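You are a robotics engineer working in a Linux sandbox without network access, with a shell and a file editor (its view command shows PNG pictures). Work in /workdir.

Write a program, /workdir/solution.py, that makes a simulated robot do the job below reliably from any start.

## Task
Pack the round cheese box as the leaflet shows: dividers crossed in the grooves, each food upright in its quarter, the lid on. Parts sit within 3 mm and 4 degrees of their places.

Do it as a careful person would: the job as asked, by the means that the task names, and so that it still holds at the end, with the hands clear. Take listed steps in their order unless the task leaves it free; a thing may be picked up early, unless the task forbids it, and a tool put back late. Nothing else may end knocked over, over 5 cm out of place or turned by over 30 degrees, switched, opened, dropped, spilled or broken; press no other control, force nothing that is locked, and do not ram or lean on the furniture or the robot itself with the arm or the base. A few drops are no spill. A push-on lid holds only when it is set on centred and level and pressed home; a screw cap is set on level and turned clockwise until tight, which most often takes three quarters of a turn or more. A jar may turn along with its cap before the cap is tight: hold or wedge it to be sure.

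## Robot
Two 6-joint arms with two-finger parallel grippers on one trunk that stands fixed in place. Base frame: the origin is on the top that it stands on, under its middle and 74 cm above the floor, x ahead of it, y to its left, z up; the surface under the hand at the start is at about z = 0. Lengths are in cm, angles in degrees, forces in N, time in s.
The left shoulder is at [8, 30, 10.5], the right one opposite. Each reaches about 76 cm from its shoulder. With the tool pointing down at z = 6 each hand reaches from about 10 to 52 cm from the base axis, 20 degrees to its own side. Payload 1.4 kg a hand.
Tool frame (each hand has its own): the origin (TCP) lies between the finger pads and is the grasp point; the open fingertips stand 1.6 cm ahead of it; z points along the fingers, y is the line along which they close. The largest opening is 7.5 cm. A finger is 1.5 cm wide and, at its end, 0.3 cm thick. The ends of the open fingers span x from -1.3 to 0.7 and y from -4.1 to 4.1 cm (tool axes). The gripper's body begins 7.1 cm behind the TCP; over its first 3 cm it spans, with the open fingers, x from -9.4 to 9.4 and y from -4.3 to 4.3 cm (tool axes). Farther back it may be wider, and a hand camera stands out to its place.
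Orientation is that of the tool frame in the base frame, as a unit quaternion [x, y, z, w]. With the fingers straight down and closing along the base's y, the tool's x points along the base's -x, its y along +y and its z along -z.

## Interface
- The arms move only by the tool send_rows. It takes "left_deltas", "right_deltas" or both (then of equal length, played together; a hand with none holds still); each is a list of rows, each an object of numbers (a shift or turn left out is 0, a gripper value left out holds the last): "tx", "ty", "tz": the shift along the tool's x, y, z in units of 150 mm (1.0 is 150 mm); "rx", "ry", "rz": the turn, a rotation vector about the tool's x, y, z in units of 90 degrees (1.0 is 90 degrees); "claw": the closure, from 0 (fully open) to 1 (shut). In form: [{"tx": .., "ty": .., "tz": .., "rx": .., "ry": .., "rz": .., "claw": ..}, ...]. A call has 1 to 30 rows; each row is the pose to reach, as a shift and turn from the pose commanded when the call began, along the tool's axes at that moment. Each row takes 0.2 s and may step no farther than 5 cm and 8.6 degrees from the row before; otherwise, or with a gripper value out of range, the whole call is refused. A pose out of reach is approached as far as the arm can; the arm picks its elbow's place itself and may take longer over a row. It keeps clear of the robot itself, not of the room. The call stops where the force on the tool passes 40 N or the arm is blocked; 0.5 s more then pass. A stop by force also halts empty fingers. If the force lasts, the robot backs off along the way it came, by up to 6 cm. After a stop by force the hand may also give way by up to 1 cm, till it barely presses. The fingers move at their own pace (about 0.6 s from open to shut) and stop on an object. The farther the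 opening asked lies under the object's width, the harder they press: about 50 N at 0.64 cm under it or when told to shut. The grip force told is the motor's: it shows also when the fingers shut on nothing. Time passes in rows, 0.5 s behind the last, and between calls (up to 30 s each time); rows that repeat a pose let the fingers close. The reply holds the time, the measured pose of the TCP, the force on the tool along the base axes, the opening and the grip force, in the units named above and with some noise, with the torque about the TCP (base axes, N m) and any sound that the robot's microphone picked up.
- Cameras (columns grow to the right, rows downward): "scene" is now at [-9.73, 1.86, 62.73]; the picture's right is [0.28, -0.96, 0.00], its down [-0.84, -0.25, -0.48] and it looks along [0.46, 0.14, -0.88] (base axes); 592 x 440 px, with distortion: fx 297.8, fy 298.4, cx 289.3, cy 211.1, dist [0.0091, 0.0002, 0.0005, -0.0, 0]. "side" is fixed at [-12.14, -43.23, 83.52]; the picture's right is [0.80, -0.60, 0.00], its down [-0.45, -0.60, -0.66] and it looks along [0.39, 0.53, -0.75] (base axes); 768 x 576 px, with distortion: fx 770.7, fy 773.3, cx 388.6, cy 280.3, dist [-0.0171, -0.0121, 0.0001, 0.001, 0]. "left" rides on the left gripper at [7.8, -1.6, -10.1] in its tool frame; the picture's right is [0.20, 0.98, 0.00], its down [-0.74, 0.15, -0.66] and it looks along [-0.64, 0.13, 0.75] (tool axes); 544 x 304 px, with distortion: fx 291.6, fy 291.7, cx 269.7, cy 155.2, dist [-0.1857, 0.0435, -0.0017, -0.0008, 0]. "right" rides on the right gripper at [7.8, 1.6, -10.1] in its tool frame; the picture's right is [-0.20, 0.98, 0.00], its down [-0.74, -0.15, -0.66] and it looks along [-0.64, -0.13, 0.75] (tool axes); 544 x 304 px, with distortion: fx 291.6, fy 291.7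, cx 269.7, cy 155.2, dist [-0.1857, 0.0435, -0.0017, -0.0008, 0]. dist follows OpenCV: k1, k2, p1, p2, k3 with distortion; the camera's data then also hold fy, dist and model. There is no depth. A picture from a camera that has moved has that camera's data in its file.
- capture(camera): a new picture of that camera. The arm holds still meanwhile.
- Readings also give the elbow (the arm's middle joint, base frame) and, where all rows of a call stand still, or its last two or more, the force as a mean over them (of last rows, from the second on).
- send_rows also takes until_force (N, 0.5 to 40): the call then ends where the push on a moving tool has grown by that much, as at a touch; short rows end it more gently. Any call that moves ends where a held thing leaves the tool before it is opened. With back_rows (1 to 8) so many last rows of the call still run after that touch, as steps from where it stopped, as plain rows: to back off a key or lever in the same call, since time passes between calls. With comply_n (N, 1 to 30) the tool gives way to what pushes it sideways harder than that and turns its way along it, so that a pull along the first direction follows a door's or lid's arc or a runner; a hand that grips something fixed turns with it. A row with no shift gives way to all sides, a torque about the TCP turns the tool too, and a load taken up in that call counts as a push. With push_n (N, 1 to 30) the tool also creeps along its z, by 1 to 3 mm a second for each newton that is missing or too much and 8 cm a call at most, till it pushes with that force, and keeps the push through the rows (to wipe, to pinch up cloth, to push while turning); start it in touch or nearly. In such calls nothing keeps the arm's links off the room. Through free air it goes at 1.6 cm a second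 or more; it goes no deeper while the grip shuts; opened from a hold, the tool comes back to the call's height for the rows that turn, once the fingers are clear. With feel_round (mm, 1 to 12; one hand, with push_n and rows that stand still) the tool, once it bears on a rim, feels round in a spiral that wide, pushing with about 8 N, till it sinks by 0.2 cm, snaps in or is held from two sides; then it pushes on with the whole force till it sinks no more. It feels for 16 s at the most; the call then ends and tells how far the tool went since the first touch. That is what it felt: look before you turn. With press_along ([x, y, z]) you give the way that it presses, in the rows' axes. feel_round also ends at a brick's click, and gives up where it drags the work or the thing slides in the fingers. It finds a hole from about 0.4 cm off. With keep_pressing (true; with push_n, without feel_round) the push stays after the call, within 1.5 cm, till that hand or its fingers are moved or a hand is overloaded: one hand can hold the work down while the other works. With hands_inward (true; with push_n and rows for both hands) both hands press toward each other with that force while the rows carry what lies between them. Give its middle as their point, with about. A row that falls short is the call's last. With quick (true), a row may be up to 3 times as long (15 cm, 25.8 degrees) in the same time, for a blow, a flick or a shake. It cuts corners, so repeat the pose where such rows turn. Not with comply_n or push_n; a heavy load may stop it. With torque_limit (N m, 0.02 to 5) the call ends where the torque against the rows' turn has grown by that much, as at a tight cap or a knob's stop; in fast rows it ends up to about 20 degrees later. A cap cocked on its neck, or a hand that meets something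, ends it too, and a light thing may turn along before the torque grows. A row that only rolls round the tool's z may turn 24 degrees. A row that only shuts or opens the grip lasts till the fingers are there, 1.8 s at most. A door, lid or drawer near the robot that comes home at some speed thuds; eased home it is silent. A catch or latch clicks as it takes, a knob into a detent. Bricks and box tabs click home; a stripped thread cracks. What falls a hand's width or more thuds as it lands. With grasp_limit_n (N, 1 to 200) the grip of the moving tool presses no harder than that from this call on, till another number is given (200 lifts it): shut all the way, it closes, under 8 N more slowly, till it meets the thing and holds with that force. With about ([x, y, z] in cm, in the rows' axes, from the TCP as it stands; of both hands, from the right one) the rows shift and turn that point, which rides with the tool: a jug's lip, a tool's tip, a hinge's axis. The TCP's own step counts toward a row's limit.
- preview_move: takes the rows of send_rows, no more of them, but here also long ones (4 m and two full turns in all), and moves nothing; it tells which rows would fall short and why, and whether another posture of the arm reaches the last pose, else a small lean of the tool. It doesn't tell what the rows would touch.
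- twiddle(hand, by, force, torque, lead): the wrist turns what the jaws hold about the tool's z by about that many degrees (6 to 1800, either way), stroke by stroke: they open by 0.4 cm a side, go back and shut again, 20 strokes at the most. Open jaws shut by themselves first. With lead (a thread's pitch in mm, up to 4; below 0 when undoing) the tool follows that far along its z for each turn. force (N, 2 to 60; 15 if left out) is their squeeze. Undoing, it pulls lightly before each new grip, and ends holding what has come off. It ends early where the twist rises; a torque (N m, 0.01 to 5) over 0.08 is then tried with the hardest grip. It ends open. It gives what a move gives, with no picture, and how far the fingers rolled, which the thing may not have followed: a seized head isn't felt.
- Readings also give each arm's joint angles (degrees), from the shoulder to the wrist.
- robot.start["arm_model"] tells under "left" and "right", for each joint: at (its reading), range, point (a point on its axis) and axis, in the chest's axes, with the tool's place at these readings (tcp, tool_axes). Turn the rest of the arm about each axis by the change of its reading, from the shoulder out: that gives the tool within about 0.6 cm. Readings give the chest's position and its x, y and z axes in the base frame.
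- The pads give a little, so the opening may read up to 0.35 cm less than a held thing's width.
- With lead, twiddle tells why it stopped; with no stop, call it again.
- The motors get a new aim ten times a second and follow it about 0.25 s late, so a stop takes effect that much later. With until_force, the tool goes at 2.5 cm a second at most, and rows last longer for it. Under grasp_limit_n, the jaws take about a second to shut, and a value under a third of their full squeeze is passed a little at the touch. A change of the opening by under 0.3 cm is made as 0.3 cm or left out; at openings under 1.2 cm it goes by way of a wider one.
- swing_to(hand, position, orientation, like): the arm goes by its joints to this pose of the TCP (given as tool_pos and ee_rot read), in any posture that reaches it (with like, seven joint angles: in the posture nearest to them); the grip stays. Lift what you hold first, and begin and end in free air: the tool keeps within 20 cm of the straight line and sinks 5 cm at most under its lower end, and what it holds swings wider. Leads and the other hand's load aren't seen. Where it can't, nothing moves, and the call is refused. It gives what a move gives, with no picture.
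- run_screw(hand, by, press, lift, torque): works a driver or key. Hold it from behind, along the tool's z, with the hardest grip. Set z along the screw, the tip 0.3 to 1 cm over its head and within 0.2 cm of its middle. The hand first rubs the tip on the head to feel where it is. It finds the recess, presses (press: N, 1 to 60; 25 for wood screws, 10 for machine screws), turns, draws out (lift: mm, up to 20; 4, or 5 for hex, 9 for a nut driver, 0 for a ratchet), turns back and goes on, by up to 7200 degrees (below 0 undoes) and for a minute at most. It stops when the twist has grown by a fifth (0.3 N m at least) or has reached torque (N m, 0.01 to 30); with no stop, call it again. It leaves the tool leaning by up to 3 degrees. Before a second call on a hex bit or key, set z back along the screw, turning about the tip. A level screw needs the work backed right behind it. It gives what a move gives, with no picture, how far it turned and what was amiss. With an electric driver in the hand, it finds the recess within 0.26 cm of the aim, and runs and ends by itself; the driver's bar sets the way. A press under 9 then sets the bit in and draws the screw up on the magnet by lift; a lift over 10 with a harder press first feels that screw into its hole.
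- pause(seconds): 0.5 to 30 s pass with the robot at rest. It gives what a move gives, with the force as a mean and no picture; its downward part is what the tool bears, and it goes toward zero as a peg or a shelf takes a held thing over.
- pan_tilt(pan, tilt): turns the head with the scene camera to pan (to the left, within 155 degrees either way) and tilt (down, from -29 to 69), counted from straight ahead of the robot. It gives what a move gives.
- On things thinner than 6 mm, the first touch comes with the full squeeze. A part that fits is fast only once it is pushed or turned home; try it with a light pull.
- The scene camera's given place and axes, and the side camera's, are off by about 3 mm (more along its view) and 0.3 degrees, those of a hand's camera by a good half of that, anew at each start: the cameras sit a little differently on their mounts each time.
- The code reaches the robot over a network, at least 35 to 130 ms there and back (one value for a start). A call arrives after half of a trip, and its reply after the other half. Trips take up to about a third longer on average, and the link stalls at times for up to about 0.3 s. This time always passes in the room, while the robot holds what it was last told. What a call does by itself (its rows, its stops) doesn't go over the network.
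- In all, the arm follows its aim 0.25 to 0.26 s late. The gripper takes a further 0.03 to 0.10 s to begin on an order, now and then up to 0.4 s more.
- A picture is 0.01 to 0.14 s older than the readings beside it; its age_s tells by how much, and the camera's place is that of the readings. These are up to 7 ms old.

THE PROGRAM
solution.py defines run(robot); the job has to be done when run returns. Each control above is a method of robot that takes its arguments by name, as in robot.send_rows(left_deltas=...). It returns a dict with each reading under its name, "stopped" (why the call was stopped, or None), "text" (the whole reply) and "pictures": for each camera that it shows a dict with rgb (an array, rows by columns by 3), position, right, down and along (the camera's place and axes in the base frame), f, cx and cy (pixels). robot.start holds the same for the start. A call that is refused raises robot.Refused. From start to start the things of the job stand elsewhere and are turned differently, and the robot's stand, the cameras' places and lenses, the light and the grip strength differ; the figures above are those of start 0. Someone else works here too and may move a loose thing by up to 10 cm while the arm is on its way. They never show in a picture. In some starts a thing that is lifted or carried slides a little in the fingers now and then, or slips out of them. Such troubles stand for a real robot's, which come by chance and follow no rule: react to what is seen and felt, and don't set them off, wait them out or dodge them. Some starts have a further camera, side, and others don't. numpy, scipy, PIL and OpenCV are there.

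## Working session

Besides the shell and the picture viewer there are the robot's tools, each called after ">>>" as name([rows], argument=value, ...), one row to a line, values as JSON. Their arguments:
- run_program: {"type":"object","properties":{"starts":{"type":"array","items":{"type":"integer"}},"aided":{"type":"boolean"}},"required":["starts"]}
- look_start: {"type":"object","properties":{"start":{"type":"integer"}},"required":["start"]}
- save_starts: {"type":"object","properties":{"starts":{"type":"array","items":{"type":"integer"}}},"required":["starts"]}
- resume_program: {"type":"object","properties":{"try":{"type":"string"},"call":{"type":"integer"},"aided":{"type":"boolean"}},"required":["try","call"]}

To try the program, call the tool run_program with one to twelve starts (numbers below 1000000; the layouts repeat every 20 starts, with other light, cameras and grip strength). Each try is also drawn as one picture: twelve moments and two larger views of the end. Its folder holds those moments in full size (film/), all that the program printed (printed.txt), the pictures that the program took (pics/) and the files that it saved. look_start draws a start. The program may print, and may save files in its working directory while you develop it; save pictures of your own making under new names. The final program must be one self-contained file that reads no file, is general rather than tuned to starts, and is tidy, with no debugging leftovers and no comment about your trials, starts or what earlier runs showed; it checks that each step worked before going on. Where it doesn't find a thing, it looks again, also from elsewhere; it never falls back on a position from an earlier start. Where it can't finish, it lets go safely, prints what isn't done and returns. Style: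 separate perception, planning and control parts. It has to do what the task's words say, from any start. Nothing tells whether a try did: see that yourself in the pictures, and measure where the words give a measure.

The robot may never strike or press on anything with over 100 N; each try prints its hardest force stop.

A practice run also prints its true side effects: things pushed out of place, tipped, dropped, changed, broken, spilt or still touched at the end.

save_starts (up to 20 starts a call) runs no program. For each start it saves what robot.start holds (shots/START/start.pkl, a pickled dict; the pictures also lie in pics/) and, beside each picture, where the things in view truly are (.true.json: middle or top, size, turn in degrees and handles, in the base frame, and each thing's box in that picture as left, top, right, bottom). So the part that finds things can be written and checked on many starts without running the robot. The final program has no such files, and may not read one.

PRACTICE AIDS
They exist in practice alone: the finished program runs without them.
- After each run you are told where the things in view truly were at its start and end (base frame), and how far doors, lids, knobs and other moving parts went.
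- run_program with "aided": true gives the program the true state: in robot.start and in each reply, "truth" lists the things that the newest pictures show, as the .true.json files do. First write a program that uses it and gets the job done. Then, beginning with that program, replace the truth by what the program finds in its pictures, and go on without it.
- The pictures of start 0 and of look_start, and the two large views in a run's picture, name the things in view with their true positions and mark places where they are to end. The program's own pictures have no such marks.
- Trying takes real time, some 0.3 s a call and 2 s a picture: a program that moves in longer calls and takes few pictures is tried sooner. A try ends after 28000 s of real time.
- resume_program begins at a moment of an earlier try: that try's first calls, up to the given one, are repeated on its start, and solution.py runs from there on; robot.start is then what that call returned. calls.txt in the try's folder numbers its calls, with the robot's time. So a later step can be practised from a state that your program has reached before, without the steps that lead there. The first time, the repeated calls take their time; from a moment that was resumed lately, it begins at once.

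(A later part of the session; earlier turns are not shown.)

```bash
cd /workdir; cat src/p5_job.py
```

```text
# ======================================================================================
# The job
# ======================================================================================

GRIPPED = np.array([0.06, 0.3, 0.04, 1.5, 0.4, 1.5])     # how far the fingers move a part as they close
SET_DOWN = np.array([0.1, 0.1, 0.12, 1, 1, 0.5])         # and as they open
IN_GROOVES = np.array([0.07, 0.04, 0.1, 0.3, 0.3, 0.3])  # how far a divider may be off its seat when let go
FREE = np.inf
DROP = 0.2  # from which a food is let go, so that the floor doesn't hinder its placing
ATTEMPTS = 14


class Job:
    def __init__(self, robot):
        self.belief = Belief(robot.start, {hand: Linkage(robot.start, hand) for hand in HANDS})
        self.vision, self.planner = Vision(robot, self.belief), Planner(self.belief)
        self.arms = {hand: Arm(robot, self.belief, self.planner, hand) for hand in HANDS}
        self.box, self.leaflet, self.parts = Box(), Leaflet(), leaflet_steps()
        self.dividers, self.foods, self.lid = self.parts[:2], self.parts[2:-1], self.parts[-1]
        self.calibrated = set()  # hands that have had a good look at the box
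        self.doubtful = set()    # parts that were lost and have been found again only from afar
        self.origins = {}        # where each part was last picked up
        self.inspected = False

    # ---- looking

    def doubt(self, thing):
        """How far the thing may have shifted unnoticed."""
        if self.belief.carrier[thing] in HANDS:
            return SLIPPED
        return WEDGED if self.belief.carrier[thing] is self.box and thing not in self.foods else NUDGED

    def look(self, camera, *subjects):
        """Take a picture and update all that it shows; tells for each subject whether it was seen."""
        belief, view, seen = self.belief, self.vision.capture(camera), {}
        others = [thing for thing in belief.things()
                  if thing not in (*subjects, self.leaflet, *self.doubtful) and belief.carrier[thing] not in HANDS]
        for thing in sorted([*others, *subjects], key=lambda thing: thing is not self.box):
            doubt = self.doubt(thing) * (thing in subjects)
            seen[thing] = self.vision.observe(view, thing, doubt)
            if seen[thing] is False and thing in subjects:
                seen[thing] = self.vision.observe(view, thing, 3 * doubt) or False
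        return [seen[thing] for thing in subjects]

    def expect(self, camera, *subjects):
        for thing, seen in zip(subjects, self.look(camera, *subjects)):
            if seen is False and self.belief.carrier[thing] not in HANDS:
                self.belief.forget(thing)
                raise Setback(f"the {thing.name} is not where it was expected")

    def middle(self, thing):
        return apply(self.belief.place(thing), Z[None] * thing.height / 2)[0]

    def face(self, hand, target, distance, turn=0, pitch=25):
        """Bring an empty hand's camera to bear on the target; False if that can't be done."""
        viewpoint = None if self.belief.load(hand) else self.planner.viewpoint(hand, target, distance, turn, pitch)
        if viewpoint is not None:
            self.arms[hand].travel(viewpoint, opening=MAX_OPENING)
        return viewpoint is not None

    def rest(self, hand):
        arm, target = self.arms[hand], self.planner.rest_pose(hand)
        if np.linalg.norm(arm.pose[:3, 3] - target[:3, 3]) > 4:
            arm.travel(target)

    def vantages(self):
        """Pictures of the table: from the head, then from the hands as they go over it."""
        for hand in HANDS:
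            self.rest(hand)
        yield self.vision.overview()
        for hand, bearings in (("left", (60, 20, -20, -55)), ("right", (15, 45))):
            for bearing in bearings:
                if self.face(hand, self.belief.linkages[hand].base + 30 * level(bearing), 32):
                    yield self.vision.capture(hand)
                    yield self.vision.capture("scene")
            self.rest(hand)

    def missing(self):
        return [thing for thing in (self.box, self.leaflet, *self.parts)
                if thing in self.belief.lost or thing not in self.belief.carrier]

    def stands_loose(self, part):
        belief = self.belief
        return part in belief.things() and belief.carrier[part] is None and tilt_of(belief.place(part)) < 45

    def find(self, view, thing):
        """Look for a missing thing where it last rested, and then everywhere."""
        belief, vision = self.belief, self.vision
        seen_before = thing in belief.carrier
        if seen_before and thing not in belief.dropped_at and vision.observe(view, thing, self.doubt(thing)):
            belief.lost.discard(thing)
        elif vision.discover(view, thing, vision.spots(thing)):
            if thing is self.box:
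                self.box.grooves_known = False
                self.calibrated.clear()
            if thing in self.parts and seen_before:
                self.doubtful.add(thing)
            if thing in self.dividers and all(self.stands_loose(divider) for divider in self.dividers):
                vision.tell_dividers_apart(view, *self.dividers)

    def survey(self):
        """Search for the missing things, and check that the loose ones are where they were."""
        belief = self.belief
        unchecked = [thing for thing in belief.things() if belief.carrier[thing] is None]
        for view in self.vantages():
            for thing in self.missing():
                self.find(view, thing)
            while unchecked:
                thing = unchecked.pop()
                if self.vision.observe(view, thing) is False:
                    belief.forget(thing)
                    self.find(view, thing)
            if not self.missing():
                return
        raise Setback("not to be seen: " + ", ".join(thing.name for thing in self.missing()))

    def calibrate(self, hand):
        """Let the hand look at the box from a few sides, which tells the errors of its readings."""
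        self.rest(other_hand(hand))
        for turn, pitch, distance in ((0, 22, 27), (40, 15, 23), (-40, 25, 24)):
            if self.face(hand, self.middle(self.box), distance, turn, pitch):
                self.expect(hand, self.box)
                if not self.box.grooves_known:
                    self.vision.find_grooves(self.vision.capture(hand), self.box)
        if not self.box.grooves_known:
            raise Setback("the grooves of the box are not to be seen")
        self.calibrated.add(hand)

    def examine(self, part):
        """Tell from close by how a part has come to rest: find it from one side, and check from another."""
        vision, middle, spots = self.vision, self.middle(part), self.vision.spots(part)
        spots = spots[np.linalg.norm((spots - middle)[:, :2], axis=1) < 6]
        hand, found = self.planner.nearest_hand(middle), False
        self.rest(other_hand(hand))
        for turn, pitch in ((30, 5), (-30, 15), (70, 0), (-70, 0), (0, 25)):
            if self.face(hand, middle, 16 + part.radius, turn, pitch):
                view = vision.capture(hand)
                if found and vision.observe(view, part, NUDGED):
                    self.doubtful.discard(part)
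                    return
                found = vision.discover(view, part, spots)
                if found and part in self.dividers and not self.stands_loose(part):
                    vision.find_notch(view, part)
        vision.mistaken.append((part, middle))
        self.belief.forget(part)
        raise Setback(f"the {part.name} is not where it seemed to be")

    def inspect(self):
        """Look at the foods in the box from several sides."""
        hand, unseen = self.planner.nearest_hand(self.middle(self.box)), set(self.foods)
        self.rest(other_hand(hand))
        for turn in (70, 0, -70):
            if self.face(hand, self.middle(self.box) + Z, 21, turn, 5):
                box_seen, *seen = self.look(hand, self.box, *self.foods)
                if box_seen is False:
                    raise Setback("the box is not where it was expected")
                unseen -= {food for food, sight in zip(self.foods, seen) if sight}
        for food in unseen:
            self.belief.forget(food)
        if unseen:
            raise Setback("not in its quarter: " + ", ".join(food.name for food in unseen))

    def confirm(self, hand, part):
        """Look from a corner of the cross whether a divider or the lid is home."""
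        T = self.belief.place(self.box)
        corner = heading(T[:, 0]) + 45 - heading(T[:3, 3] - self.belief.linkages[hand].base)
        self.face(hand, T[:3, 3], 28, wrap(corner, 90))
        self.expect(hand, self.box, part)
        if not self.fits(part):
            raise Setback(f"the {part.name} is not home")

    def seat(self, part):
        return self.belief.place(self.box) @ part.seat

    def misfit(self, part):
        """How far the part is from its seat: sideways, in height and in degrees."""
        T = invert(part.seat) @ self.belief.relative(part, self.box)
        turn = abs(wrap(heading(T[:, 0]), part.symmetry)) if part.symmetry else 0
        return np.array([np.hypot(*T[:2, 3]), T[2, 3], np.hypot(tilt_of(T), turn)])

    def fits(self, part, allowance=1.0):
        return (self.misfit(part) < allowance * np.array(part.tolerance)).all()

    def is_in_box(self, part):
        return part in self.belief.things() and self.belief.carrier[part] is self.box

    def is_packed(self, part, allowance=1.0):
        return self.is_in_box(part) and self.fits(part, allowance)

    # ---- taking and releasing a part

    def transfer(self, part, carrier, sigma):
        self.belief.hand_over(part, carrier, sigma)
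        self.belief.dropped_at.pop(part, None)
        self.box.filled = {divider.yaw for divider in self.dividers if self.is_in_box(divider)}

    def take(self, part, grasp, back, far):
        """Close in on the part from this far in the direction back, looking on the way, and grip it."""
        belief, arm, hand = self.belief, self.arms[grasp.hand], grasp.hand
        belief.hand_over(part, belief.carrier[part], turn=grasp.turn)

        def target(distance=0.0):
            return pose(p=distance * back) @ belief.place(part) @ grasp.grip

        near = ((apply(belief.place(part), part.hull()) - apply(target(), TIP[None])) @ back).max() + 0.9
        arm.travel(target(far), opening=MAX_OPENING)
        self.expect(hand, part)
        opening = self.planner.opening(hand, target(), part, grasp.width)
        arm.slide(target(near), opening=opening)
        self.expect(hand, part)
        arm.settle(target(near), (opening - grasp.width) / 8)
        arm.slide(target(), 0.8)
        arm.settle(target(), 0.13)
        arm.close(grasp.width, grasp.squeeze)
        if not arm.holds():
            arm.open(opening)
            if belief.carrier[part] not in HANDS:
                belief.forget(part)
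            raise Setback(f"the fingers did not get hold of the {part.name}")
        self.transfer(part, hand, GRIPPED)
        slid = twist(untwist(belief.relative(part, hand) @ grasp.grip) * (1, 0, 1, 0, 1, 0))
        belief.constrain(part, hand, slid, [FREE, 0.02, FREE, 0.25, FREE, 0.25], grasp.grip)

    def pick(self, part):
        """Grip the part where it rests, if possible in a way that also does for its seat."""
        belief, planner = self.belief, self.planner
        if part in self.doubtful:
            self.examine(part)
        self.origins[part] = origin = belief.place(part)
        grasp = planner.grasp(part, origin, self.seat(part)) or planner.rescue(part, self.seat(part))
        if grasp is None:
            belief.forget(part)
            raise Setback(f"no hand can get at the {part.name}")
        T = origin @ grasp.turn @ grasp.grip
        self.rest(other_hand(grasp.hand))
        self.take(part, grasp, unit(Z - T[2, 1] * T[:3, 1]), planner.free_height() + 0.5 - apply(T, TIP[None])[0, 2])

    def lift(self, hand):
        """Rise until the hand and its load are above the things."""
        arm, load = self.arms[hand], self.belief.load(hand)
        low = apply(arm.pose, finger_edges(arm.opening))[:, 2].min()
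        arm.rise(self.planner.free_height() - (min(low, lowest(load, self.belief.place(load))) if load else low))

    def check_hold(self, part, *also):
        """Make sure that the part is still held, and see how it sits in the fingers."""
        hand = self.belief.carrier[part]
        if not self.arms[hand].holds():
            raise Setback(f"the {part.name} slipped out")
        self.expect(hand, *also, part)

    def is_held_well(self, part):
        return apply(self.belief.relative(self.belief.carrier[part], part), TIP[None])[0, 2] < part.height - 0.6

    def holder(self, part):
        return self.arms[self.belief.carrier[part]]

    def tool_over(self, part, goal, height=0.0):
        """The tool pose that brings the held part to this height over the goal."""
        return raised(goal @ self.belief.relative(self.belief.carrier[part], part), height)

    def carry(self, part, goal, *also):
        self.holder(part).travel(self.tool_over(part, goal, self.planner.free_height() - lowest(part, goal)))
        self.check_hold(part, *also)

    def let_go(self, part, carrier):
        arm = self.holder(part)
        opening = self.planner.opening(arm.hand, arm.pose, part, arm.span)
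        self.transfer(part, carrier, SET_DOWN)
        arm.open(opening)
        self.lift(arm.hand)

    def stand(self, part, carrier, floor):
        """Release the part, which comes to stand upright on a floor of this height."""
        self.let_go(part, carrier)
        T = self.belief.relative(part, carrier)
        upright = pose(about(Z, heading(T[:, 0])), (*T[:2, 3], floor))
        self.belief.constrain(part, carrier, upright, [FREE, FREE, 0.02, 0.15, 0.15, FREE])

    def set_aside(self, part, place):
        arm, goal = self.holder(part), place @ self.planner.turn_for(part, place)
        self.carry(part, goal)
        arm.slide(self.tool_over(part, goal, DROP), 0.8)
        arm.settle(self.tool_over(part, goal, DROP), 0.15)
        self.stand(part, None, place[2, 3])

    def pass_on(self, part):
        """Hand the part to the other hand, in the air."""
        giver = self.holder(part)
        offer, grasp = self.planner.meeting(part, self.seat(part))
        giver.travel(offer)
        self.check_hold(part)
        self.belief.unsettle(part, GRIPPED)
        self.take(part, grasp, -(self.belief.place(part) @ grasp.turn @ grasp.grip)[:3, 2], STAND_OFF)
        giver.back_off()

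    # ---- seating a part

    def place_food(self, food, turn):
        arm = self.holder(food)

        def target(height):
            return self.tool_over(food, self.seat(food) @ turn, height)

        self.carry(food, self.seat(food) @ turn, self.box)
        arm.slide(target(Box.height - 0.2))
        arm.settle(target(Box.height - 0.2), 0.15)
        self.check_hold(food, self.box)
        arm.slide(target(0.6), 1.0)
        self.look(arm.hand, self.box)
        arm.settle(target(DROP), 0.06)
        self.stand(food, self.box, Box.floor)
        self.look(arm.hand, self.box, food)

    def line_up(self, part, turn):
        """Hold a divider or the lid exactly over its seat, just short of entering."""
        arm, height = self.holder(part), part.entry - part.seat[2, 3] + 0.5
        arm.slide(self.tool_over(part, self.seat(part) @ turn, height))
        self.check_hold(part, self.box)
        self.look("scene", self.box, part)
        arm.settle(self.tool_over(part, self.seat(part) @ turn, height), 0.07)

    def place_divider(self, divider, turn):
        arm, entry = self.holder(divider), divider.entry - Box.floor
        self.carry(divider, self.seat(divider) @ turn, self.box)
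        self.expect("scene", self.box)
        for force in (5, 8, 12):
            self.line_up(divider, turn)
            arm.slide(self.tool_over(divider, self.seat(divider) @ turn, entry - 1), 0.5)
            self.check_hold(divider, self.box)
            _, height, angle = self.misfit(divider)
            if height < entry - 0.5 and angle < 2.5:
                arm.push(self.tool_over(divider, self.seat(divider) @ turn), force)
                self.look(arm.hand, self.box, divider)
            if self.misfit(divider)[1] < divider.height / 4:
                self.let_go(divider, self.box)
                self.belief.put(divider, divider.seat, IN_GROOVES, self.box)
                self.confirm(arm.hand, divider)
                return
        raise Setback(f"the {divider.name} did not go into its grooves")

    def lid_is_on(self):
        return (self.misfit(self.lid) < (self.lid.tolerance[0], 0.6, 3)).all()

    def place_lid(self, lid, turn):
        self.carry(lid, self.seat(lid) @ turn, self.box)
        self.expect("scene", self.box)
        for force in (20, 25, 30):
            self.line_up(lid, turn)
            self.press_lid(self.tool_over(lid, self.seat(lid) @ turn), force)
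            if self.lid_is_on():
                self.leave_lid()
                return
        raise Setback("the lid did not go on")

    def press_lid(self, home, force):
        arm = self.holder(self.lid)
        arm.push(home, force)
        self.look(arm.hand, self.lid)

    def leave_lid(self):
        hand = self.belief.carrier[self.lid]
        self.let_go(self.lid, self.box)
        self.confirm(hand, self.lid)

    def pack(self, part):
        """Bring the part to its seat; where one grip won't do, by way of a tray or of the other hand."""
        belief, planner = self.belief, self.planner
        place = self.place_food if part in self.foods else self.place_lid if part is self.lid else self.place_divider
        for _ in range(4):
            if belief.carrier[part] not in HANDS:
                self.pick(part)
            if part is self.lid and self.lid_is_on():
                self.press_lid(raised(self.holder(part).pose, -self.misfit(part)[1]), 32)
                return self.leave_lid()
            self.lift(belief.carrier[part])
            self.rest(other_hand(belief.carrier[part]))
            self.check_hold(part)
            turn = planner.turn_for(part, self.seat(part)) if self.is_held_well(part) else None
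            if turn is not None:
                return place(part, turn)
            spot = None
            if part not in self.dividers:
                spot = planner.relay(part, self.seat(part), self.origins[part], self.vision.bare_spots(part))
            if spot is None:
                self.pass_on(part)
            else:
                self.set_aside(part, spot)
        raise Setback(f"the {part.name} can't be brought to its place")

    # ---- the whole job

    def withdraw(self):
        """Take both hands away from whatever they were doing, and note what they have lost."""
        belief = self.belief
        for hand, arm in self.arms.items():
            if belief.load(hand) and not arm.holds():
                belief.forget(belief.load(hand))
        for hand, arm in self.arms.items():
            if not belief.load(hand) and np.linalg.norm(belief.relative(hand, other_hand(hand))[:3, 3]) < STAND_OFF + 1:
                arm.back_off()
            if not (belief.load(hand) is self.lid and self.lid_is_on()):
                self.lift(hand)

    def work(self):
        """Do whatever is still to be done."""
        self.withdraw()
        if self.missing() or not any(self.belief.load(hand) for hand in HANDS):
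            self.survey()
        for hand in reversed(HANDS):
            if hand not in self.calibrated and not self.belief.load(hand):
                self.calibrate(hand)
        for part in self.dividers + self.foods:
            if not (self.is_packed(part) if part in self.dividers else self.is_in_box(part)):
                self.pack(part)
                self.planner.variety = 0
        if not self.inspected:
            for allowance in (0.7, 0.8, 1.0):
                self.inspect()
                astray = [food for food in self.foods if not self.fits(food, allowance)]
                if not astray:
                    break
                for food in astray:
                    self.pack(food)
            self.inspected = True
        if not self.is_packed(self.lid):
            self.pack(self.lid)
        for hand in HANDS:
            self.rest(hand)
        self.expect("scene", self.lid)

    def give_up(self):
        """Put back whatever is held, lowering it until it touches, and tell what is left undone."""
        undone = [part.name for part in self.parts if not self.is_packed(part, 1.2)]
        print("Not done:", ", ".join(undone) or "the last check")
        for hand, arm in self.arms.items():
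            load = self.belief.load(hand)
            if load:
                with suppress(Setback):
                    self.lift(hand)
                    self.carry(load, self.origins[load])
                with suppress(Setback):
                    arm.push(raised(arm.pose, TRAY_FLOOR - lowest(load, self.belief.place(load))), 3)
                with suppress(Setback):
                    self.let_go(load, None)
            with suppress(Setback):
                self.lift(hand)
                self.rest(hand)

    def run(self):
        for arm in self.arms.values():
            yaw = tool_angles(arm.pose)[0]
            arm.slide(tool_pose(arm.pose[:3, 3] - 14 * level(yaw) + 2 * Z, yaw, 10), 3)
        for _ in range(ATTEMPTS):
            try:
                self.work()
                return
            except Setback as setback:
                print(f"Setback: {setback}")
                self.planner.variety += 0.3
        self.give_up()


def run(robot):
    Job(robot).run()
```

```bash
cd /workdir/dev; cat harness.py; cat x7.py; cat show.sh; cat rp.py; cat u1.py; cat ed.py; cat build.py; ls ../runs
```

```text
# ---------------- dev harness (not part of the final program)
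import pickle, time, traceback, functools
TN={'box':'round cheese box','divider with its notch up':'notched divider A','divider with its notch down':'notched divider B','cheddar':'waxed cheddar truckle','crackers':'cracker stack','goat cheese':'herb goat cheese','jar':'fig chutney jar','lid':'round box lid','leaflet':'picnic cheese box leaflet'}
def _sn(t): return {'divider with its notch up':'A','divider with its notch down':'B','goat cheese':'goat'}.get(t.name,t.name)
def _v(a,d=2): return '['+' '.join('%.*f'%(d,x) for x in a)+']'
def _T(T):
    return _v(T[:3,3])+'y%.1f p%.1f r%.1f'%tool_angles(T)
class _Dev:
    f=None;log=[];job=None;npic=0;im=None;truth={};depth=0;t=0;ncall=0
def _L(*a):
    print(' '*_Dev.depth+' '.join(map(str,a)),file=_Dev.f,flush=True)
class _Robot:
    def __init__(s,r):
        s.r=r;s.start=r.start;s.Refused=r.Refused;_Dev.log.append(('start',{},r.start));s.note(r.start)
    def note(s,o):
        _Dev.t=o.get('time',_Dev.t)
        if o.get('truth'):
            for x in o['truth']['things'] if isinstance(o['truth'],dict) else o['truth']:
                n=x['name']
                if n=='notched divider': n+=' A' if x['tilt']<90 else ' B'
                _Dev.truth[n]=x
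    def __getattr__(s,n):
        f=getattr(s.r,n)
        def g(**k):
            _Dev.ncall+=1
            try: o=f(**k)
            except s.Refused as e:
                _L('REFUSED',n,e);raise
            _Dev.log.append((n,k,o));s.note(o)
            if n=='send_rows':
                h='left' if 'left_deltas' in k else 'right';rows=k[h+'_deltas']
                extra=[l for l in o['text'].split('\n') if any(w in l for w in ('sound','heard','reach','short','thud','click'))]
                _L('#%d t%.0f'%(_Dev.ncall,o['time']),h[0],len(rows),'rows',{a:b for a,b in k.items() if 'deltas' not in a} or '',rows[0].get('claw',''),'rd',_T(read_tool(o,h)),'F',_v(o[h+'_wrist_force'],0),'w',o[h+'_grip_width'],o[h+'_finger_force'],o['stopped'] or '',extra or '')
            return o
        return g
def _flush():
    if _Dev.im is not None: cv2.imwrite('v%03d.jpg'%_Dev.npic,_Dev.im,[1,92]);_Dev.im=None
def _wrap(cls,name,after=None):
    f=getattr(cls,name)
    @functools.wraps(f)
    def g(s,*a,**k):
        _L('>',name,*[_sn(x) if isinstance(x,Thing) else x if isinstance(x,(str,float,int)) else _T(x) if getattr(x,'shape',0)==(4,4) else '%s %s'%(x.hand,_T(x.grip)) if isinstance(x,Grasp) else '' for x in a])
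        _Dev.depth+=1
        try: r=f(s,*a,**k)
        except Setback as e:
            if not hasattr(e,'told'): e.told=1;_L('SETBACK',e)
            raise
        finally: _Dev.depth-=1
        if after: after(s,r,*a)
        return r
    setattr(cls,name,g)
_view=Vision.view
def _view2(s,c,p):
    _flush();_Dev.npic+=1;v=_view(s,c,p);im=p['rgb'][...,::-1].copy();im[v.free==0]=im[v.free==0]//4*3
    _Dev.im=cv2.resize(im,None,fx=1.5,fy=1.5,interpolation=cv2.INTER_CUBIC);_L('PIC',_Dev.npic,c,'#%d'%_Dev.ncall);return v
Vision.view=_view2
_run=Search.run
def _run2(s,r):
    _Dev.fit=(s,_run(s,r));return _Dev.fit[1]
Search.run=_run2
def _true(t):
    x=_Dev.truth.get(TN[t.name])
    return x and (np.array(x['centre']),x['yaw'],x['tilt'])
def _rel(t):
    j=_Dev.job;B=j.belief
    if j.box not in B.carrier or t is j.leaflet or t not in B.carrier: return ''
    T=B.relative(t,j.box) if t is not j.box else B.place(t);c=apply(T,Z[None]*t.height/2)[0];s='est %s tilt%.1f'%(_v(c),tilt_of(T))+(' yaw%.1f'%heading(T[:,0]) if t.symmetry or t is j.box else '')
    a,b=_true(t),_true(j.box)
    if a and b:
        if t is j.box: s+=' TRUE %s yaw%s'%(_v(a[0],1),a[1])
        else: s+=' err %s tilt%s'%(_v(c-(a[0]-b[0]*(1,1,0))@B.place(j.box)[:3,:3]),a[2])
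    return s
_obs=Vision.observe
def _obs2(s,view,thing,doubt=np.zeros(6)):
    _Dev.fit=(None,None);r=_obs(s,view,thing,doubt);se,f=_Dev.fit
    if f is not None:
        e=se.model(f.pose)[0];q=view.project(f.pose,e[:,:3]);q=q[view.shows(q)]
        for a in q: cv2.circle(_Dev.im,tuple(np.round((a+.5)*1.5-.5).astype(int)),0 if r else 1,(0,255,0) if r else (0,0,255),-1)
        off=untwist(invert(se.expected)@f.pose)
        if doubt.any() or not r: _L('  obs',_sn(thing),'ok' if r else 'FAIL','n%d q%.2f c%.2f'%(f.edges_seen,f.edges_found,f.colour),'off',_v(off[:3]),_v(off[3:],1),_rel(thing))
    elif doubt.any(): _L('  obs',_sn(thing),'out of view')
    return r
Vision.observe=_obs2
_disc=Vision.discover
def _disc2(s,view,thing,spots):
    r=_disc(s,view,thing,spots)
    if r:
        e=s.search(view,thing);q=view.project(e.expected,e.model(e.expected)[0][:,:3])
        for a in q[view.shows(q)]: cv2.circle(_Dev.im,tuple(np.round((a+.5)*1.5-.5).astype(int)),0,(255,0,255),-1)
    _L('  DISCOVER',_sn(thing),r and _v(apply(s.belief.place(thing),Z[None]*thing.height/2)[0])+_v(s.belief.place(thing)[:3,2]),r and _rel(thing));return r
Vision.discover=_disc2
for _n in ('travel','slide','open','close','push','back_off'): _wrap(Arm,_n)
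_wrap(Arm,'settle',lambda s,r,T,*a:_L('  settled',_v(s.pose[:3,3]-T[:3,3]),_v(untwist(invert(T)@s.pose)[3:],1)))
for _n in [n for n in vars(Job) if callable(getattr(Job,n)) and n not in ('__init__','look','expect','middle','tool_over','goal','misfit','run','is_packed','rest','face','missing','stands_loose','fits','seat','turn_for','vantages','check_hold','lift','is_in_box','transfer','holder','is_held_well','lid_is_on','find','doubt')]:
    _wrap(Job,_n,(lambda s,r,p,*a:(_L('PACKED',_sn(p),_v(s.misfit(p)),_rel(p)),_Dev.sum.append('%s %.2f/%.2f/%.1f'%(_sn(p)[:2],*s.misfit(p))))) if _n=='pack' else None)
def run(robot):
    _Dev.f=open('dev.txt','w');_Dev.log=[];_Dev.sum=[];_Dev.joint=[];_Dev.npic=_Dev.ncall=_Dev.depth=0;_Dev.truth={};t0=time.process_time()
    try:
        _Dev.job=Job(_Robot(robot));_Dev.job.run()
    except Exception:
        _L(traceback.format_exc());print(traceback.format_exc()[-120:])
    finally:
        _flush();B=_Dev.job.belief
        for k in B.slots:
            if isinstance(k,tuple): _L(k,_v(B.value(k,None)))
        print(' '.join(_Dev.sum),'t%.0f cpu%.0f pics%d calls%d'%(_Dev.t,time.process_time()-t0,_Dev.npic,_Dev.ncall))
        pickle.dump(_Dev.log,open('log.pkl','wb'))
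_ch=Job.check_hold
def _ch2(self,part,*also):
    B=self.belief
    if not hasattr(self,'_todo'):
        self._rnd=np.random.default_rng(int(abs(B.reading['left'][0,3])*1000))
        self._todo={self.dividers[self._rnd.integers(2)],*[self.foods[k] for k in self._rnd.permutation(4)[:2]]}
        if self._rnd.random()<.5: self._todo.add(self.lid)
    if part in self._todo:
        self._todo.discard(part);arm=self.holder(part)
        if part in self.foods: arm.slide(raised(arm.pose,1.5)@pose(about(Y,-self._rnd.choice([45,55]))))
        elif part in self.dividers: arm.slide(arm.pose@pose(about(Z,self._rnd.choice([-1,1])*self._rnd.choice([8,20]))))
        else: arm.slide(pose(p=np.r_[self._rnd.uniform(-2,2,2),0])@arm.pose)
        _L('SABOTAGE',_sn(part));arm.open(arm.span+.8)
    return _ch(self,part,*also)
Job.check_hold=_ch2
#!/bin/bash
# show.sh run from-pattern [lines]
grep -v "^(" /workdir/runs/$1/dev.txt | grep -v "> slide\|> open\|> travel\|> close\|^  File\|^    [a-z_ ].*self\.\|~~" | awk "/$2/{p=1} p" | cut -c1-185 | head -${3:-100}
"state(run, call): job (with the CURRENT code's classes) just before that call, and the log"
import pickle,os,numpy as np,sol
class Stop(BaseException): pass
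def _raw(run,upto):
    log=pickle.load(open(f'/workdir/runs/{run}/log.pkl','rb'))
    src=open(f'/workdir/runs/{run}/solution.py').read();code=src.split('# ---------------- dev harness')[0]
    ns={'_L':lambda *a:0,'_sn':lambda t:t.name,'_Dev':type('D',(),{'log':log})};exec(code,ns)
    if "open('log.pkl','wb'))" in src: exec(src.split("open('log.pkl','wb'))")[1],ns)
    class R:
        start=log[0][2];i=0
        class Refused(Exception): pass
        def __getattr__(s,n):
            def g(**k):
                if R.i+1>=upto or R.i+1>=len(log): raise Stop
                R.i+=1;assert log[R.i][0]==n,(R.i,n,log[R.i][0]);return log[R.i][2]
            return g
    ns['print']=lambda *a:0
    job=ns['Job'](R())
    try: job.run()
    except Stop: pass
    return job,log
def state(run,call):
    fn=f'/tmp/st_{run}_{call}.pkl'
    if not os.path.exists(fn):
        job,log=_raw(run,call)
        for o in [job,job.belief,job.vision,job.planner,job.box,job.leaflet,*job.parts,*job.arms.values(),*job.belief.linkages.values()]:
            o.__class__=getattr(sol,type(o).__name__)
            if hasattr(o,'robot'): o.robot=None
        pickle.dump((job,log[call][2]),open(fn,'wb'))
    job,o=pickle.load(open(fn,'rb'))
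    for old,new in zip(job.parts,sol.leaflet_steps()): vars(old).update(vars(new))
    return job,o
def draw(view,B,V,thing,rgb,name=None,im=None):
    import cv2
    im=cv2.resize(rgb[...,::-1],None,fx=1.5,fy=1.5,interpolation=cv2.INTER_CUBIC) if im is None else im
    e=V.search(view,thing);q=view.project(e.expected,e.model(e.expected)[0][:,:3])
    for a in q[view.shows(q)]: cv2.circle(im,tuple(np.round((a+.5)*1.5-.5).astype(int)),1,(255,0,255),-1)
    if name: cv2.imwrite(name,im)
    return im
from rp import *
from sol import *
import sys,time
np.set_printoptions(precision=2,suppress=True,linewidth=200)
run,call,k=sys.argv[1],int(sys.argv[2]),int(sys.argv[3])
job,o=state(run,call);B,V=job.belief,job.vision;part=job.parts[k]
cam=list(o['pictures'])[0];view=V.view(cam,o['pictures'][cam])
spots=V.spots(part)
if cam!='scene': spots=spots[np.linalg.norm((spots-job.middle(part))[:,:2],axis=1)<6]
_r=Search.run
def r(s,rnd):
    f=_r(s,rnd);T=B.place(part)
    if f is None: print(job.middle(part),T[:3,2],'none',s.in_view.mean(),s.blur);return f
    W=B.camera(cam)@f.pose;p=s.model(f.pose)[1];px=view.project(f.pose,p[:,:3])
    print(job.middle(part),T[:3,2],'->',apply(W,Z[None]*part.height/2)[0],W[:3,2],'n%d q%.2f c%.2f'%(f.edges_seen,f.edges_found,f.colour),np.median(view.sample(view.tone,px),0));return f
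Search.run=r
t0=time.time();print(V.discover(view,part,spots),time.time()-t0,job.middle(part),B.place(part)[:3,2])
print([(x['centre'],x.get('tilt')) for x in o['truth'] if x['name'][:5]=={0:'notch',1:'notch',2:'waxed',3:'crack',4:'herb ',5:'fig c',6:'round'}[k]])
if k<2: print('notch',V.notch_height(view,part))
draw(view,B,V,part,o['pictures'][cam]['rgb'],'m0.png')
class F:
    def __init__(s,n):
        import glob
        s.p=glob.glob(f'/workdir/src/p{n}*.py')[0] if isinstance(n,int) else n;s.s=open(s.p).read()
    def rep(s,a,b):
        assert s.s.count(a)==1,(a,s.s.count(a));s.s=s.s.replace(a,b);s.save();return s
    def between(s,a,b,new):
        assert s.s.count(a)==1,(a,s.s.count(a))
        i=s.s.index(a);j=s.s.index(b,i+1) if b else len(s.s);s.s=s.s[:i]+new+s.s[j:];s.save();return s
    def save(s): open(s.p,'w').write(s.s)
import glob,sys
src=''.join(open(f).read() for f in sorted(glob.glob('/workdir/src/p*.py'))).rstrip()+'\n'
open('/workdir/dev/sol.py','w').write(src)
if len(sys.argv)>1:
    if sys.argv[1]!='final':
        for f in sys.argv[1:]: src+='\n\n'+open(f'/workdir/dev/{f}.py').read()
    open('/workdir/solution.py','w').write(src)
002_start0
003_start11
004_start1
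004_start14
004_start3
005_start3
006_start12
007_start12
008_start12
009_start12
010_start12
011_start21
011_start25
011_start32
012_start40
012_start42
012_start43
012_start44
012_start46
012_start47
012_start48
012_start49
012_start50
012_start51
012_start53
012_start54
013_start40
013_start43
013_start47
013_start53
014_start60
014_start63
014_start67
015_start61
015_start62
015_start64
015_start65
015_start66
015_start67
```

```bash
cd /workdir/runs; ls 015_start65 | head -20; cut -c1-220 015_start65/dev.txt | head -150
```

```text
calls.txt
dev.txt
film
film.png
log.pkl
pics
printed.txt
solution.py
v001.jpg
v002.jpg
v003.jpg
v004.jpg
v005.jpg
v006.jpg
v007.jpg
v008.jpg
v009.jpg
v010.jpg
v011.jpg
v012.jpg
> slide [25.39 29.68 13.01]y-0.0 p10.0 r0.0 3
 #1 t2 l 9 rows   rd [25.94 29.65 13.44]y-0.1 p11.2 r0.1 F [2 0 1] w 7.49 0.0  
> slide [25.50 -29.62 13.50]y0.0 p10.0 r0.0 3
 #2 t5 r 9 rows   rd [25.94 -29.60 13.89]y-0.1 p11.0 r0.1 F [-0 1 -2] w 7.49 0.1  
> work
 > withdraw
 > survey
  > travel [-6.34 68.06 15.00]y108.0 p20.0 r0.0
   #3 t9 l 17 rows   rd [21.90 56.51 14.71]y59.0 p16.9 r0.1 F [-0 1 2] w 7.49 0.0  
   #4 t12 l 16 rows   rd [-6.60 68.53 15.95]y107.9 p21.9 r0.0 F [1 -3 -2] w 7.49 0.0  
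  > travel [30.02 -29.98 30.00]y0.0 p50.0 r0.0
   #5 t15 r 11 rows   rd [30.25 -30.08 30.58]y0.1 p51.2 r-0.2 F [0 1 -0] w 7.49 0.1  
  PIC 1 scene #6
    obs box ok n315 q0.78 c0.88 off [-0.01 0.01 -0.58] [-0.3 -0.1 0.0] est [33.20 9.86 2.80] tilt0.0 yaw-90.0 TRUE [33.3 9.4 2.8] yaw-100.0
    DISCOVER box [33.20 9.86 2.80][0.00 0.00 1.00] est [33.20 9.86 2.80] tilt0.0 yaw-90.0 TRUE [33.3 9.4 2.8] yaw-100.0
    obs leaflet ok n64 q1.00 c0.73 off [0.05 0.06 0.13] [0.0 0.0 0.4] 
    DISCOVER leaflet [52.21 10.93 13.25][0.00 -0.00 1.00] 
    obs A ok n142 q0.86 c0.85 off [-0.02 -0.01 -0.15] [0.0 0.0 -0.2] est [23.76 6.99 2.60] tilt0.0 yaw4.9 err [-0.14 0.09 -0.00] tilt0
    DISCOVER A [40.14 -13.91 2.60][-0.00 0.00 1.00] est [23.76 6.99 2.60] tilt0.0 yaw4.9 err [-0.14 0.09 -0.00] tilt0
    obs B ok n142 q0.79 c0.71 off [-0.00 -0.02 -0.10] [-0.0 0.0 0.1] est [23.42 11.53 2.38] tilt0.0 yaw5.1 err [-0.08 0.23 -0.22] tilt180
    DISCOVER B [44.70 -13.58 2.38][0.00 -0.00 1.00] est [23.42 11.53 2.38] tilt0.0 yaw5.1 err [-0.08 0.23 -0.22] tilt180
    obs cheddar ok n54 q1.00 c0.84 off [0.00 -0.01 -0.12] [-0.0 0.1 -0.0] est [30.10 -8.70 2.26] tilt0.0 err [-0.10 0.20 -0.04] tilt0
    DISCOVER cheddar [24.47 -20.27 2.26][-0.00 -0.00 1.00] est [30.10 -8.70 2.26] tilt0.0 err [-0.10 0.20 -0.04] tilt0
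    obs crackers ok n104 q0.77 c0.76 off [0.00 -0.00 0.10] [-0.0 -0.2 0.0] est [20.17 -9.58 2.42] tilt0.0 err [-0.03 0.12 -0.07] tilt0
    DISCOVER crackers [23.59 -10.33 2.43][0.00 0.00 1.00] est [20.17 -9.58 2.42] tilt0.0 err [-0.03 0.12 -0.07] tilt0
    obs goat ok n70 q0.86 c0.78 off [-0.01 0.02 -0.59] [-0.4 0.1 -0.0] est [29.32 -0.02 2.15] tilt0.0 err [-0.18 0.18 -0.05] tilt0
    DISCOVER goat [33.18 -19.51 2.15][0.00 -0.00 1.00] est [29.32 -0.02 2.15] tilt0.0 err [-0.18 0.18 -0.05] tilt0
    obs jar ok n104 q0.72 c0.88 off [-0.01 0.02 -0.15] [-0.1 -0.1 -0.0] est [19.46 -0.78 2.53] tilt0.0 err [-0.04 0.22 -0.06] tilt0
    DISCOVER jar [32.42 -9.65 2.53][0.00 0.00 1.00] est [19.46 -0.78 2.53] tilt0.0 err [-0.04 0.22 -0.06] tilt0
    obs lid ok n368 q0.89 c0.79 off [0.00 0.00 -0.04] [0.1 0.0 -0.0] est [-26.83 -0.14 2.40] tilt0.0 err [-0.03 -0.14 0.00] tilt0
    DISCOVER lid [33.07 36.65 2.40][-0.00 -0.00 1.00] est [-26.83 -0.14 2.40] tilt0.0 err [-0.03 -0.14 0.00] tilt0
 > calibrate right
  > travel [27.12 2.69 13.92]y55.7 p22.0 r0.0
   #7 t27 r 20 rows  0.0 rd [27.35 3.18 14.87]y55.5 p24.2 r-0.2 F [-1 -3 -1] w 7.49 0.1  
  PIC 2 right #8
    obs box ok n231 q0.86 c0.94 off [-0.37 -0.35 0.11] [0.8 1.4 0.4] est [33.18 9.80 2.80] tilt0.0 yaw-90.0 TRUE [33.3 9.4 2.8] yaw-100.0
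  PIC 3 right #9
  > travel [33.09 4.53 12.01]y95.7 p15.0 r0.0
   #10 t30 r 11 rows  0.0 rd [32.91 4.71 12.82]y96.7 p17.5 r-2.0 F [-2 -2 -2] w 7.49 0.1  
  PIC 4 right #11
    obs box FAIL n307 q0.10 c0.67 off [-0.08 -0.16 0.03] [0.1 -0.3 -2.4] est [33.18 9.80 2.80] tilt0.0 yaw-102.5 TRUE [39.0 14.3 2.8] yaw-102.0
    obs box ok n382 q0.84 c0.96 off [-5.35 4.51 -0.33] [0.2 -0.4 -2.0] est [38.58 14.13 2.80] tilt0.0 yaw-103.7 TRUE [39.0 14.3 2.8] yaw-102.0
  > travel [30.92 13.23 11.58]y13.8 p25.0 r0.0
   #12 t36 r 21 rows  0.0 rd [30.53 14.15 12.60]y10.1 p27.8 r4.1 F [-2 -4 -1] w 7.49 0.1  
  PIC 5 right #13
    obs box ok n288 q0.86 c0.89 off [-1.07 0.38 0.15] [0.2 0.1 0.2] est [38.84 15.20 2.80] tilt0.0 yaw-101.7 TRUE [39.4 14.7 2.8] yaw-102.0
 > calibrate left
  > travel [30.02 -29.98 30.00]y0.0 p50.0 r0.0
   #14 t43 r 27 rows   rd [29.77 -30.13 30.75]y-3.0 p52.6 r1.8 F [1 2 0] w 7.49 0.1  
  > travel [30.32 18.14 13.97]y-24.2 p22.0 r0.0
   #15 t48 l 20 rows  0.0 rd [32.34 51.16 15.21]y39.7 p22.7 r-0.1 F [0 0 -0] w 7.49 0.0  
   #16 t52 l 20 rows  0.0 rd [30.94 17.84 14.58]y-23.9 p23.5 r-0.1 F [1 -0 0] w 7.49 0.1  
  PIC 6 left #17
    obs box ok n372 q0.82 c0.87 off [0.81 -0.61 -0.59] [-0.7 -1.2 -1.1] est [39.19 15.15 2.80] tilt0.0 yaw-101.8 TRUE [39.4 14.7 2.8] yaw-102.0
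  > travel [34.35 13.22 12.06]y15.9 p15.0 r0.0
   #18 t56 l 11 rows  0.0 rd [33.89 12.80 12.35]y15.1 p14.6 r-1.5 F [-1 1 -1] w 7.49 0.1  
  PIC 7 left #19
    obs box ok n275 q0.86 c0.90 off [0.27 -0.01 -0.10] [0.1 0.0 0.0] est [39.25 15.17 2.80] tilt0.0 yaw-101.6 TRUE [39.4 14.7 2.8] yaw-102.0
  > travel [35.39 21.69 11.62]y-64.1 p25.0 r0.0
   #20 t61 l 20 rows  0.0 rd [35.52 21.09 11.82]y-65.1 p26.9 r0.3 F [-1 0 0] w 7.49 0.1  
  PIC 8 left #21
    obs box ok n308 q0.90 c0.88 off [-0.26 0.13 -0.06] [0.0 -0.1 0.2] est [39.25 15.17 2.79] tilt0.0 yaw-101.6 TRUE [39.4 14.7 2.8] yaw-102.0
 > pack A
  > pick A
   > travel [-6.34 68.06 15.00]y108.0 p20.0 r0.0
    #22 t66 l 20 rows   rd [29.13 57.74 13.55]y27.9 p23.9 r-0.5 F [-2 -3 -1] w 7.49 0.0  
    #23 t70 l 19 rows   rd [-6.09 68.74 15.17]y107.4 p21.2 r-1.2 F [2 -3 -1] w 7.49 0.0  
   > take A right [-3.40 0.00 3.69]y0.0 p30.0 r0.0  4.802031523381131
    > travel [40.47 -17.36 8.89]y95.0 p30.0 r0.0
     #24 t76 r 23 rows  0.0 rd [40.45 -17.21 9.41]y94.6 p30.3 r-2.6 F [-3 0 -1] w 7.49 0.0  
    PIC 9 right #25
      obs lid FAIL n198 q0.34 c0.52 off [-0.03 0.02 -0.09] [0.0 -0.0 -0.0] est [-19.88 -10.42 2.42] tilt0.1 err [-0.06 -0.10 0.02] tilt0
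      obs A ok n111 q0.87 c0.47 off [0.07 0.02 -0.01] [0.1 -0.0 -0.2] est [28.41 6.80 2.61] tilt0.1 yaw-163.5 err [-0.02 0.12 0.01] tilt0
    > slide [40.47 -17.38 7.09]y94.8 p30.0 r0.0
     #26 t78 r 4 rows  0.6799999999999999 rd [40.39 -17.62 7.56]y93.9 p29.5 r-1.9 F [-1 0 2] w 2.43 0.0  
    PIC 10 right #27
      obs lid FAIL n38 q0.17 cnan off [-0.03 0.00 -0.03] [-0.0 -0.0 0.0] est [-19.88 -10.43 2.42] tilt0.1 err [-0.06 -0.11 0.02] tilt0
      obs A ok n121 q0.82 c0.52 off [-0.18 0.00 -0.01] [0.0 -0.0 -0.2] est [28.43 6.80 2.60] tilt0.1 yaw-163.6 err [-0.01 0.11 0.01] tilt0
    > settle [40.48 -17.39 7.08]y94.7 p30.0 r0.0 0.25
      settled [-0.05 -0.02 0.14] [-0.3 0.1 0.0]
    > slide [40.48 -17.39 4.08]y94.7 p30.0 r0.0 0.8
     #28 t80 r 7 rows   rd [40.50 -17.57 4.42]y93.9 p29.5 r-1.9 F [0 1 1] w 2.43 0.2  
    > settle [40.48 -17.39 4.08]y94.7 p30.0 r0.0 0.13
      settled [-0.03 0.01 0.03] [-0.3 0.0 0.1]
    > close 0.4 40
     #29 t83 r 7 rows {'grasp_limit_n': 40} 1.0 rd [40.40 -17.66 4.15]y93.7 p29.3 r-2.0 F [-1 0 -0] w 0.34 35.4  
     #30 t84 r 1 rows   rd [40.40 -17.66 4.15]y93.7 p29.3 r-2.0 F [-1 0 0] w 0.34 35.5  
  > slide [40.36 -17.47 10.45]y94.5 p29.7 r0.3
   #31 t86 r 8 rows   rd [40.20 -17.80 10.56]y93.5 p29.0 r-1.5 F [-1 -0 -1] w 0.34 36.0  
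  > slide [40.31 -17.60 10.22]y71.7 p27.2 r11.6
   #32 t89 r 9 rows   rd [40.14 -17.89 10.56]y70.6 p27.4 r9.3 F [1 0 0] w 0.34 34.7  
  SABOTAGE A
  > open 1.2000000000000002
   #33 t90 r 2 rows  0.84 rd [40.18 -17.87 10.56]y70.3 p27.5 r9.3 F [0 1 -0] w 1.22 0.0  
  SETBACK the divider with its notch up slipped out
> work
 > withdraw
 > survey
  > travel [30.02 -29.98 30.00]y0.0 p50.0 r0.0
   #34 t94 r 20 rows   rd [29.71 -30.45 30.64]y-4.1 p53.2 r2.1 F [-1 -2 -3] w 1.22 0.1  
  PIC 11 scene #35
    obs A ok n95 q0.91 c0.93 off [0.00 0.20 0.07] [0.6 -0.4 0.9] est [28.25 7.41 2.48] tilt110.4 yaw-6.3 err [0.03 0.16 0.08] tilt27
    DISCOVER A [40.83 -13.95 2.47][-0.90 0.28 -0.35] est [28.25 7.41 2.48] tilt110.4 yaw-6.3 err [0.03 0.16 0.08] tilt27
 > pack A
  > pick A
   > examine A
    > travel [37.80 -16.94 13.44]y54.7 p5.0 r0.0
     #36 t104 r 18 rows  0.0 rd [37.46 -16.64 13.78]y52.9 p7.5 r-1.6 F [-2 -1 -0] w 7.49 0.0  
    PIC 12 right #37
      obs A ok n94 q0.83 c0.92 off [0.00 0.04 -0.03] [0.2 0.2 0.2] est [28.21 7.53 2.37] tilt152.9 yaw-4.4 err [-0.01 0.29 -0.02] tilt27
      DISCOVER A [40.96 -13.94 2.37][-0.44 0.11 -0.89] est [28.21 7.53 2.37] tilt152.9 yaw-4.4 err [-0.01 0.29 -0.02] tilt27
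    > travel [34.88 -12.66 12.55]y-5.3 p15.0 r0.0
     #38 t112 r 16 rows  0.0 rd [34.97 -12.22 12.98]y-7.7 p18.1 r1.9 F [1 -0 -0] w 7.49 0.0  
    PIC 13 right #39
      obs A ok n99 q0.95 c0.85 off [-0.18 0.12 0.06] [0.2 -0.4 0.0] est [28.28 7.43 2.43] tilt27.3 yaw175.5 err [0.06 0.19 0.03] tilt27
   > take A right [-3.63 0.00 3.53]y0.0 p40.0 r0.0  4.957650645677861
    > travel [42.61 -18.27 8.05]y53.1 p34.2 r33.6
     #40 t117 r 20 rows  0.0 rd [42.25 -18.62 8.25]y52.9 p34.1 r31.2 F [-9 1 -2] w 7.49 0.0  
    PIC 14 right #41
      obs lid FAIL n160 q0.31 c0.43 off [-0.06 0.03 -0.05] [-0.0 0.0 0.0] est [-19.88 -10.43 2.42] tilt0.0 err [-0.05 -0.11 0.02] tilt0
      obs A ok n107 q0.61 c0.59 off [-0.13 0.09 -0.06] [0.1 -0.1 0.1] est [28.21 7.38 2.42] tilt27.4 yaw175.6 err [-0.01 0.14 0.02] tilt27
    > slide [41.75 -17.95 6.35]y53.0 p34.3 r33.8
     #42 t119 r 4 rows  0.6799999999999999 rd [41.27 -18.26 6.43]y52.8 p34.2 r31.7 F [6 -1 -0] w 3.31 0.0  
    PIC 15 right #43
      obs lid FAIL n225 q0.38 c0.46 off [0.01 -0.04 -0.13] [0.0 -0.1 0.0] est [-19.88 -10.42 2.41] tilt0.0 err [-0.05 -0.12 0.02] tilt0
      obs A ok n123 q0.67 c0.60 off [0.03 0.03 -0.03] [-0.1 -0.1 0.1] est [28.18 7.36 2.41] tilt27.3 yaw175.6 err [-0.04 0.12 -0.00] tilt27
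    > settle [41.74 -17.93 6.32]y53.0 p34.4 r33.8 0.25
      settled [0.00 -0.01 0.06] [0.1 0.2 0.1]
    > slide [40.39 -17.54 3.59]y53.0 p34.4 r33.8 0.8
     #44 t121 r 7 rows   rd [39.88 -17.88 3.48]y52.8 p34.3 r32.0 F [1 -1 -2] w 2.32 0.0  
    > settle [40.39 -17.54 3.59]y53.0 p34.4 r33.8 0.13
      settled [-0.07 -0.01 -0.12] [-0.0 0.0 0.1]
    > close 0.4 40
     #45 t124 r 7 rows {'grasp_limit_n': 40} 1.0 rd [39.84 -17.81 3.51]y52.8 p34.3 r31.9 F [0 0 0] w 0.3 34.9  
     #46 t125 r 1 rows   rd [39.84 -17.81 3.51]y52.8 p34.3 r31.9 F [0 -1 0] w 0.3 34.8  
  > slide [40.29 -17.48 10.20]y53.0 p34.3 r33.8
   #47 t127 r 8 rows   rd [39.76 -17.88 10.06]y52.7 p34.2 r32.0 F [-0 0 -2] w 0.3 35.3  
  PIC 16 right #48
    obs lid FAIL n231 q0.39 c0.43 off [-0.05 0.06 -0.06] [0.1 -0.0 -0.0] est [-19.88 -10.43 2.41] tilt0.1 err [-0.05 -0.12 0.02] tilt0
    obs A out of view
  > place_divider A [0.00 0.00 0.00]y-0.0 p0.0 r180.0
   > carry A [39.28 15.19 0.49]y-101.6 p-0.0 r180.0 box
    > travel [38.55 11.65 10.38]y78.4 p40.0 r-0.0
     #49 t132 r 22 rows   rd [38.05 12.24 11.64]y77.0 p43.0 r-1.2 F [4 3 1] w 0.3 35.3  
    PIC 17 right #50
      obs box ok n302 q0.81 c0.91 off [0.01 -0.23 0.03] [-0.3 0.2 0.1] est [39.27 15.19 2.79] tilt0.0 yaw-101.6 TRUE [39.4 14.7 2.8] yaw-102.0
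      obs A out of view
   PIC 18 scene #51
     obs box ok n265 q0.77 c0.85 off [-0.01 0.07 -0.10] [-0.1 -0.1 -0.8] est [39.27 15.19 2.79] tilt0.0 yaw-101.6 TRUE [39.4 14.7 2.8] yaw-102.0
   > line_up A [0.00 0.00 0.00]y-0.0 p0.0 r180.0
```

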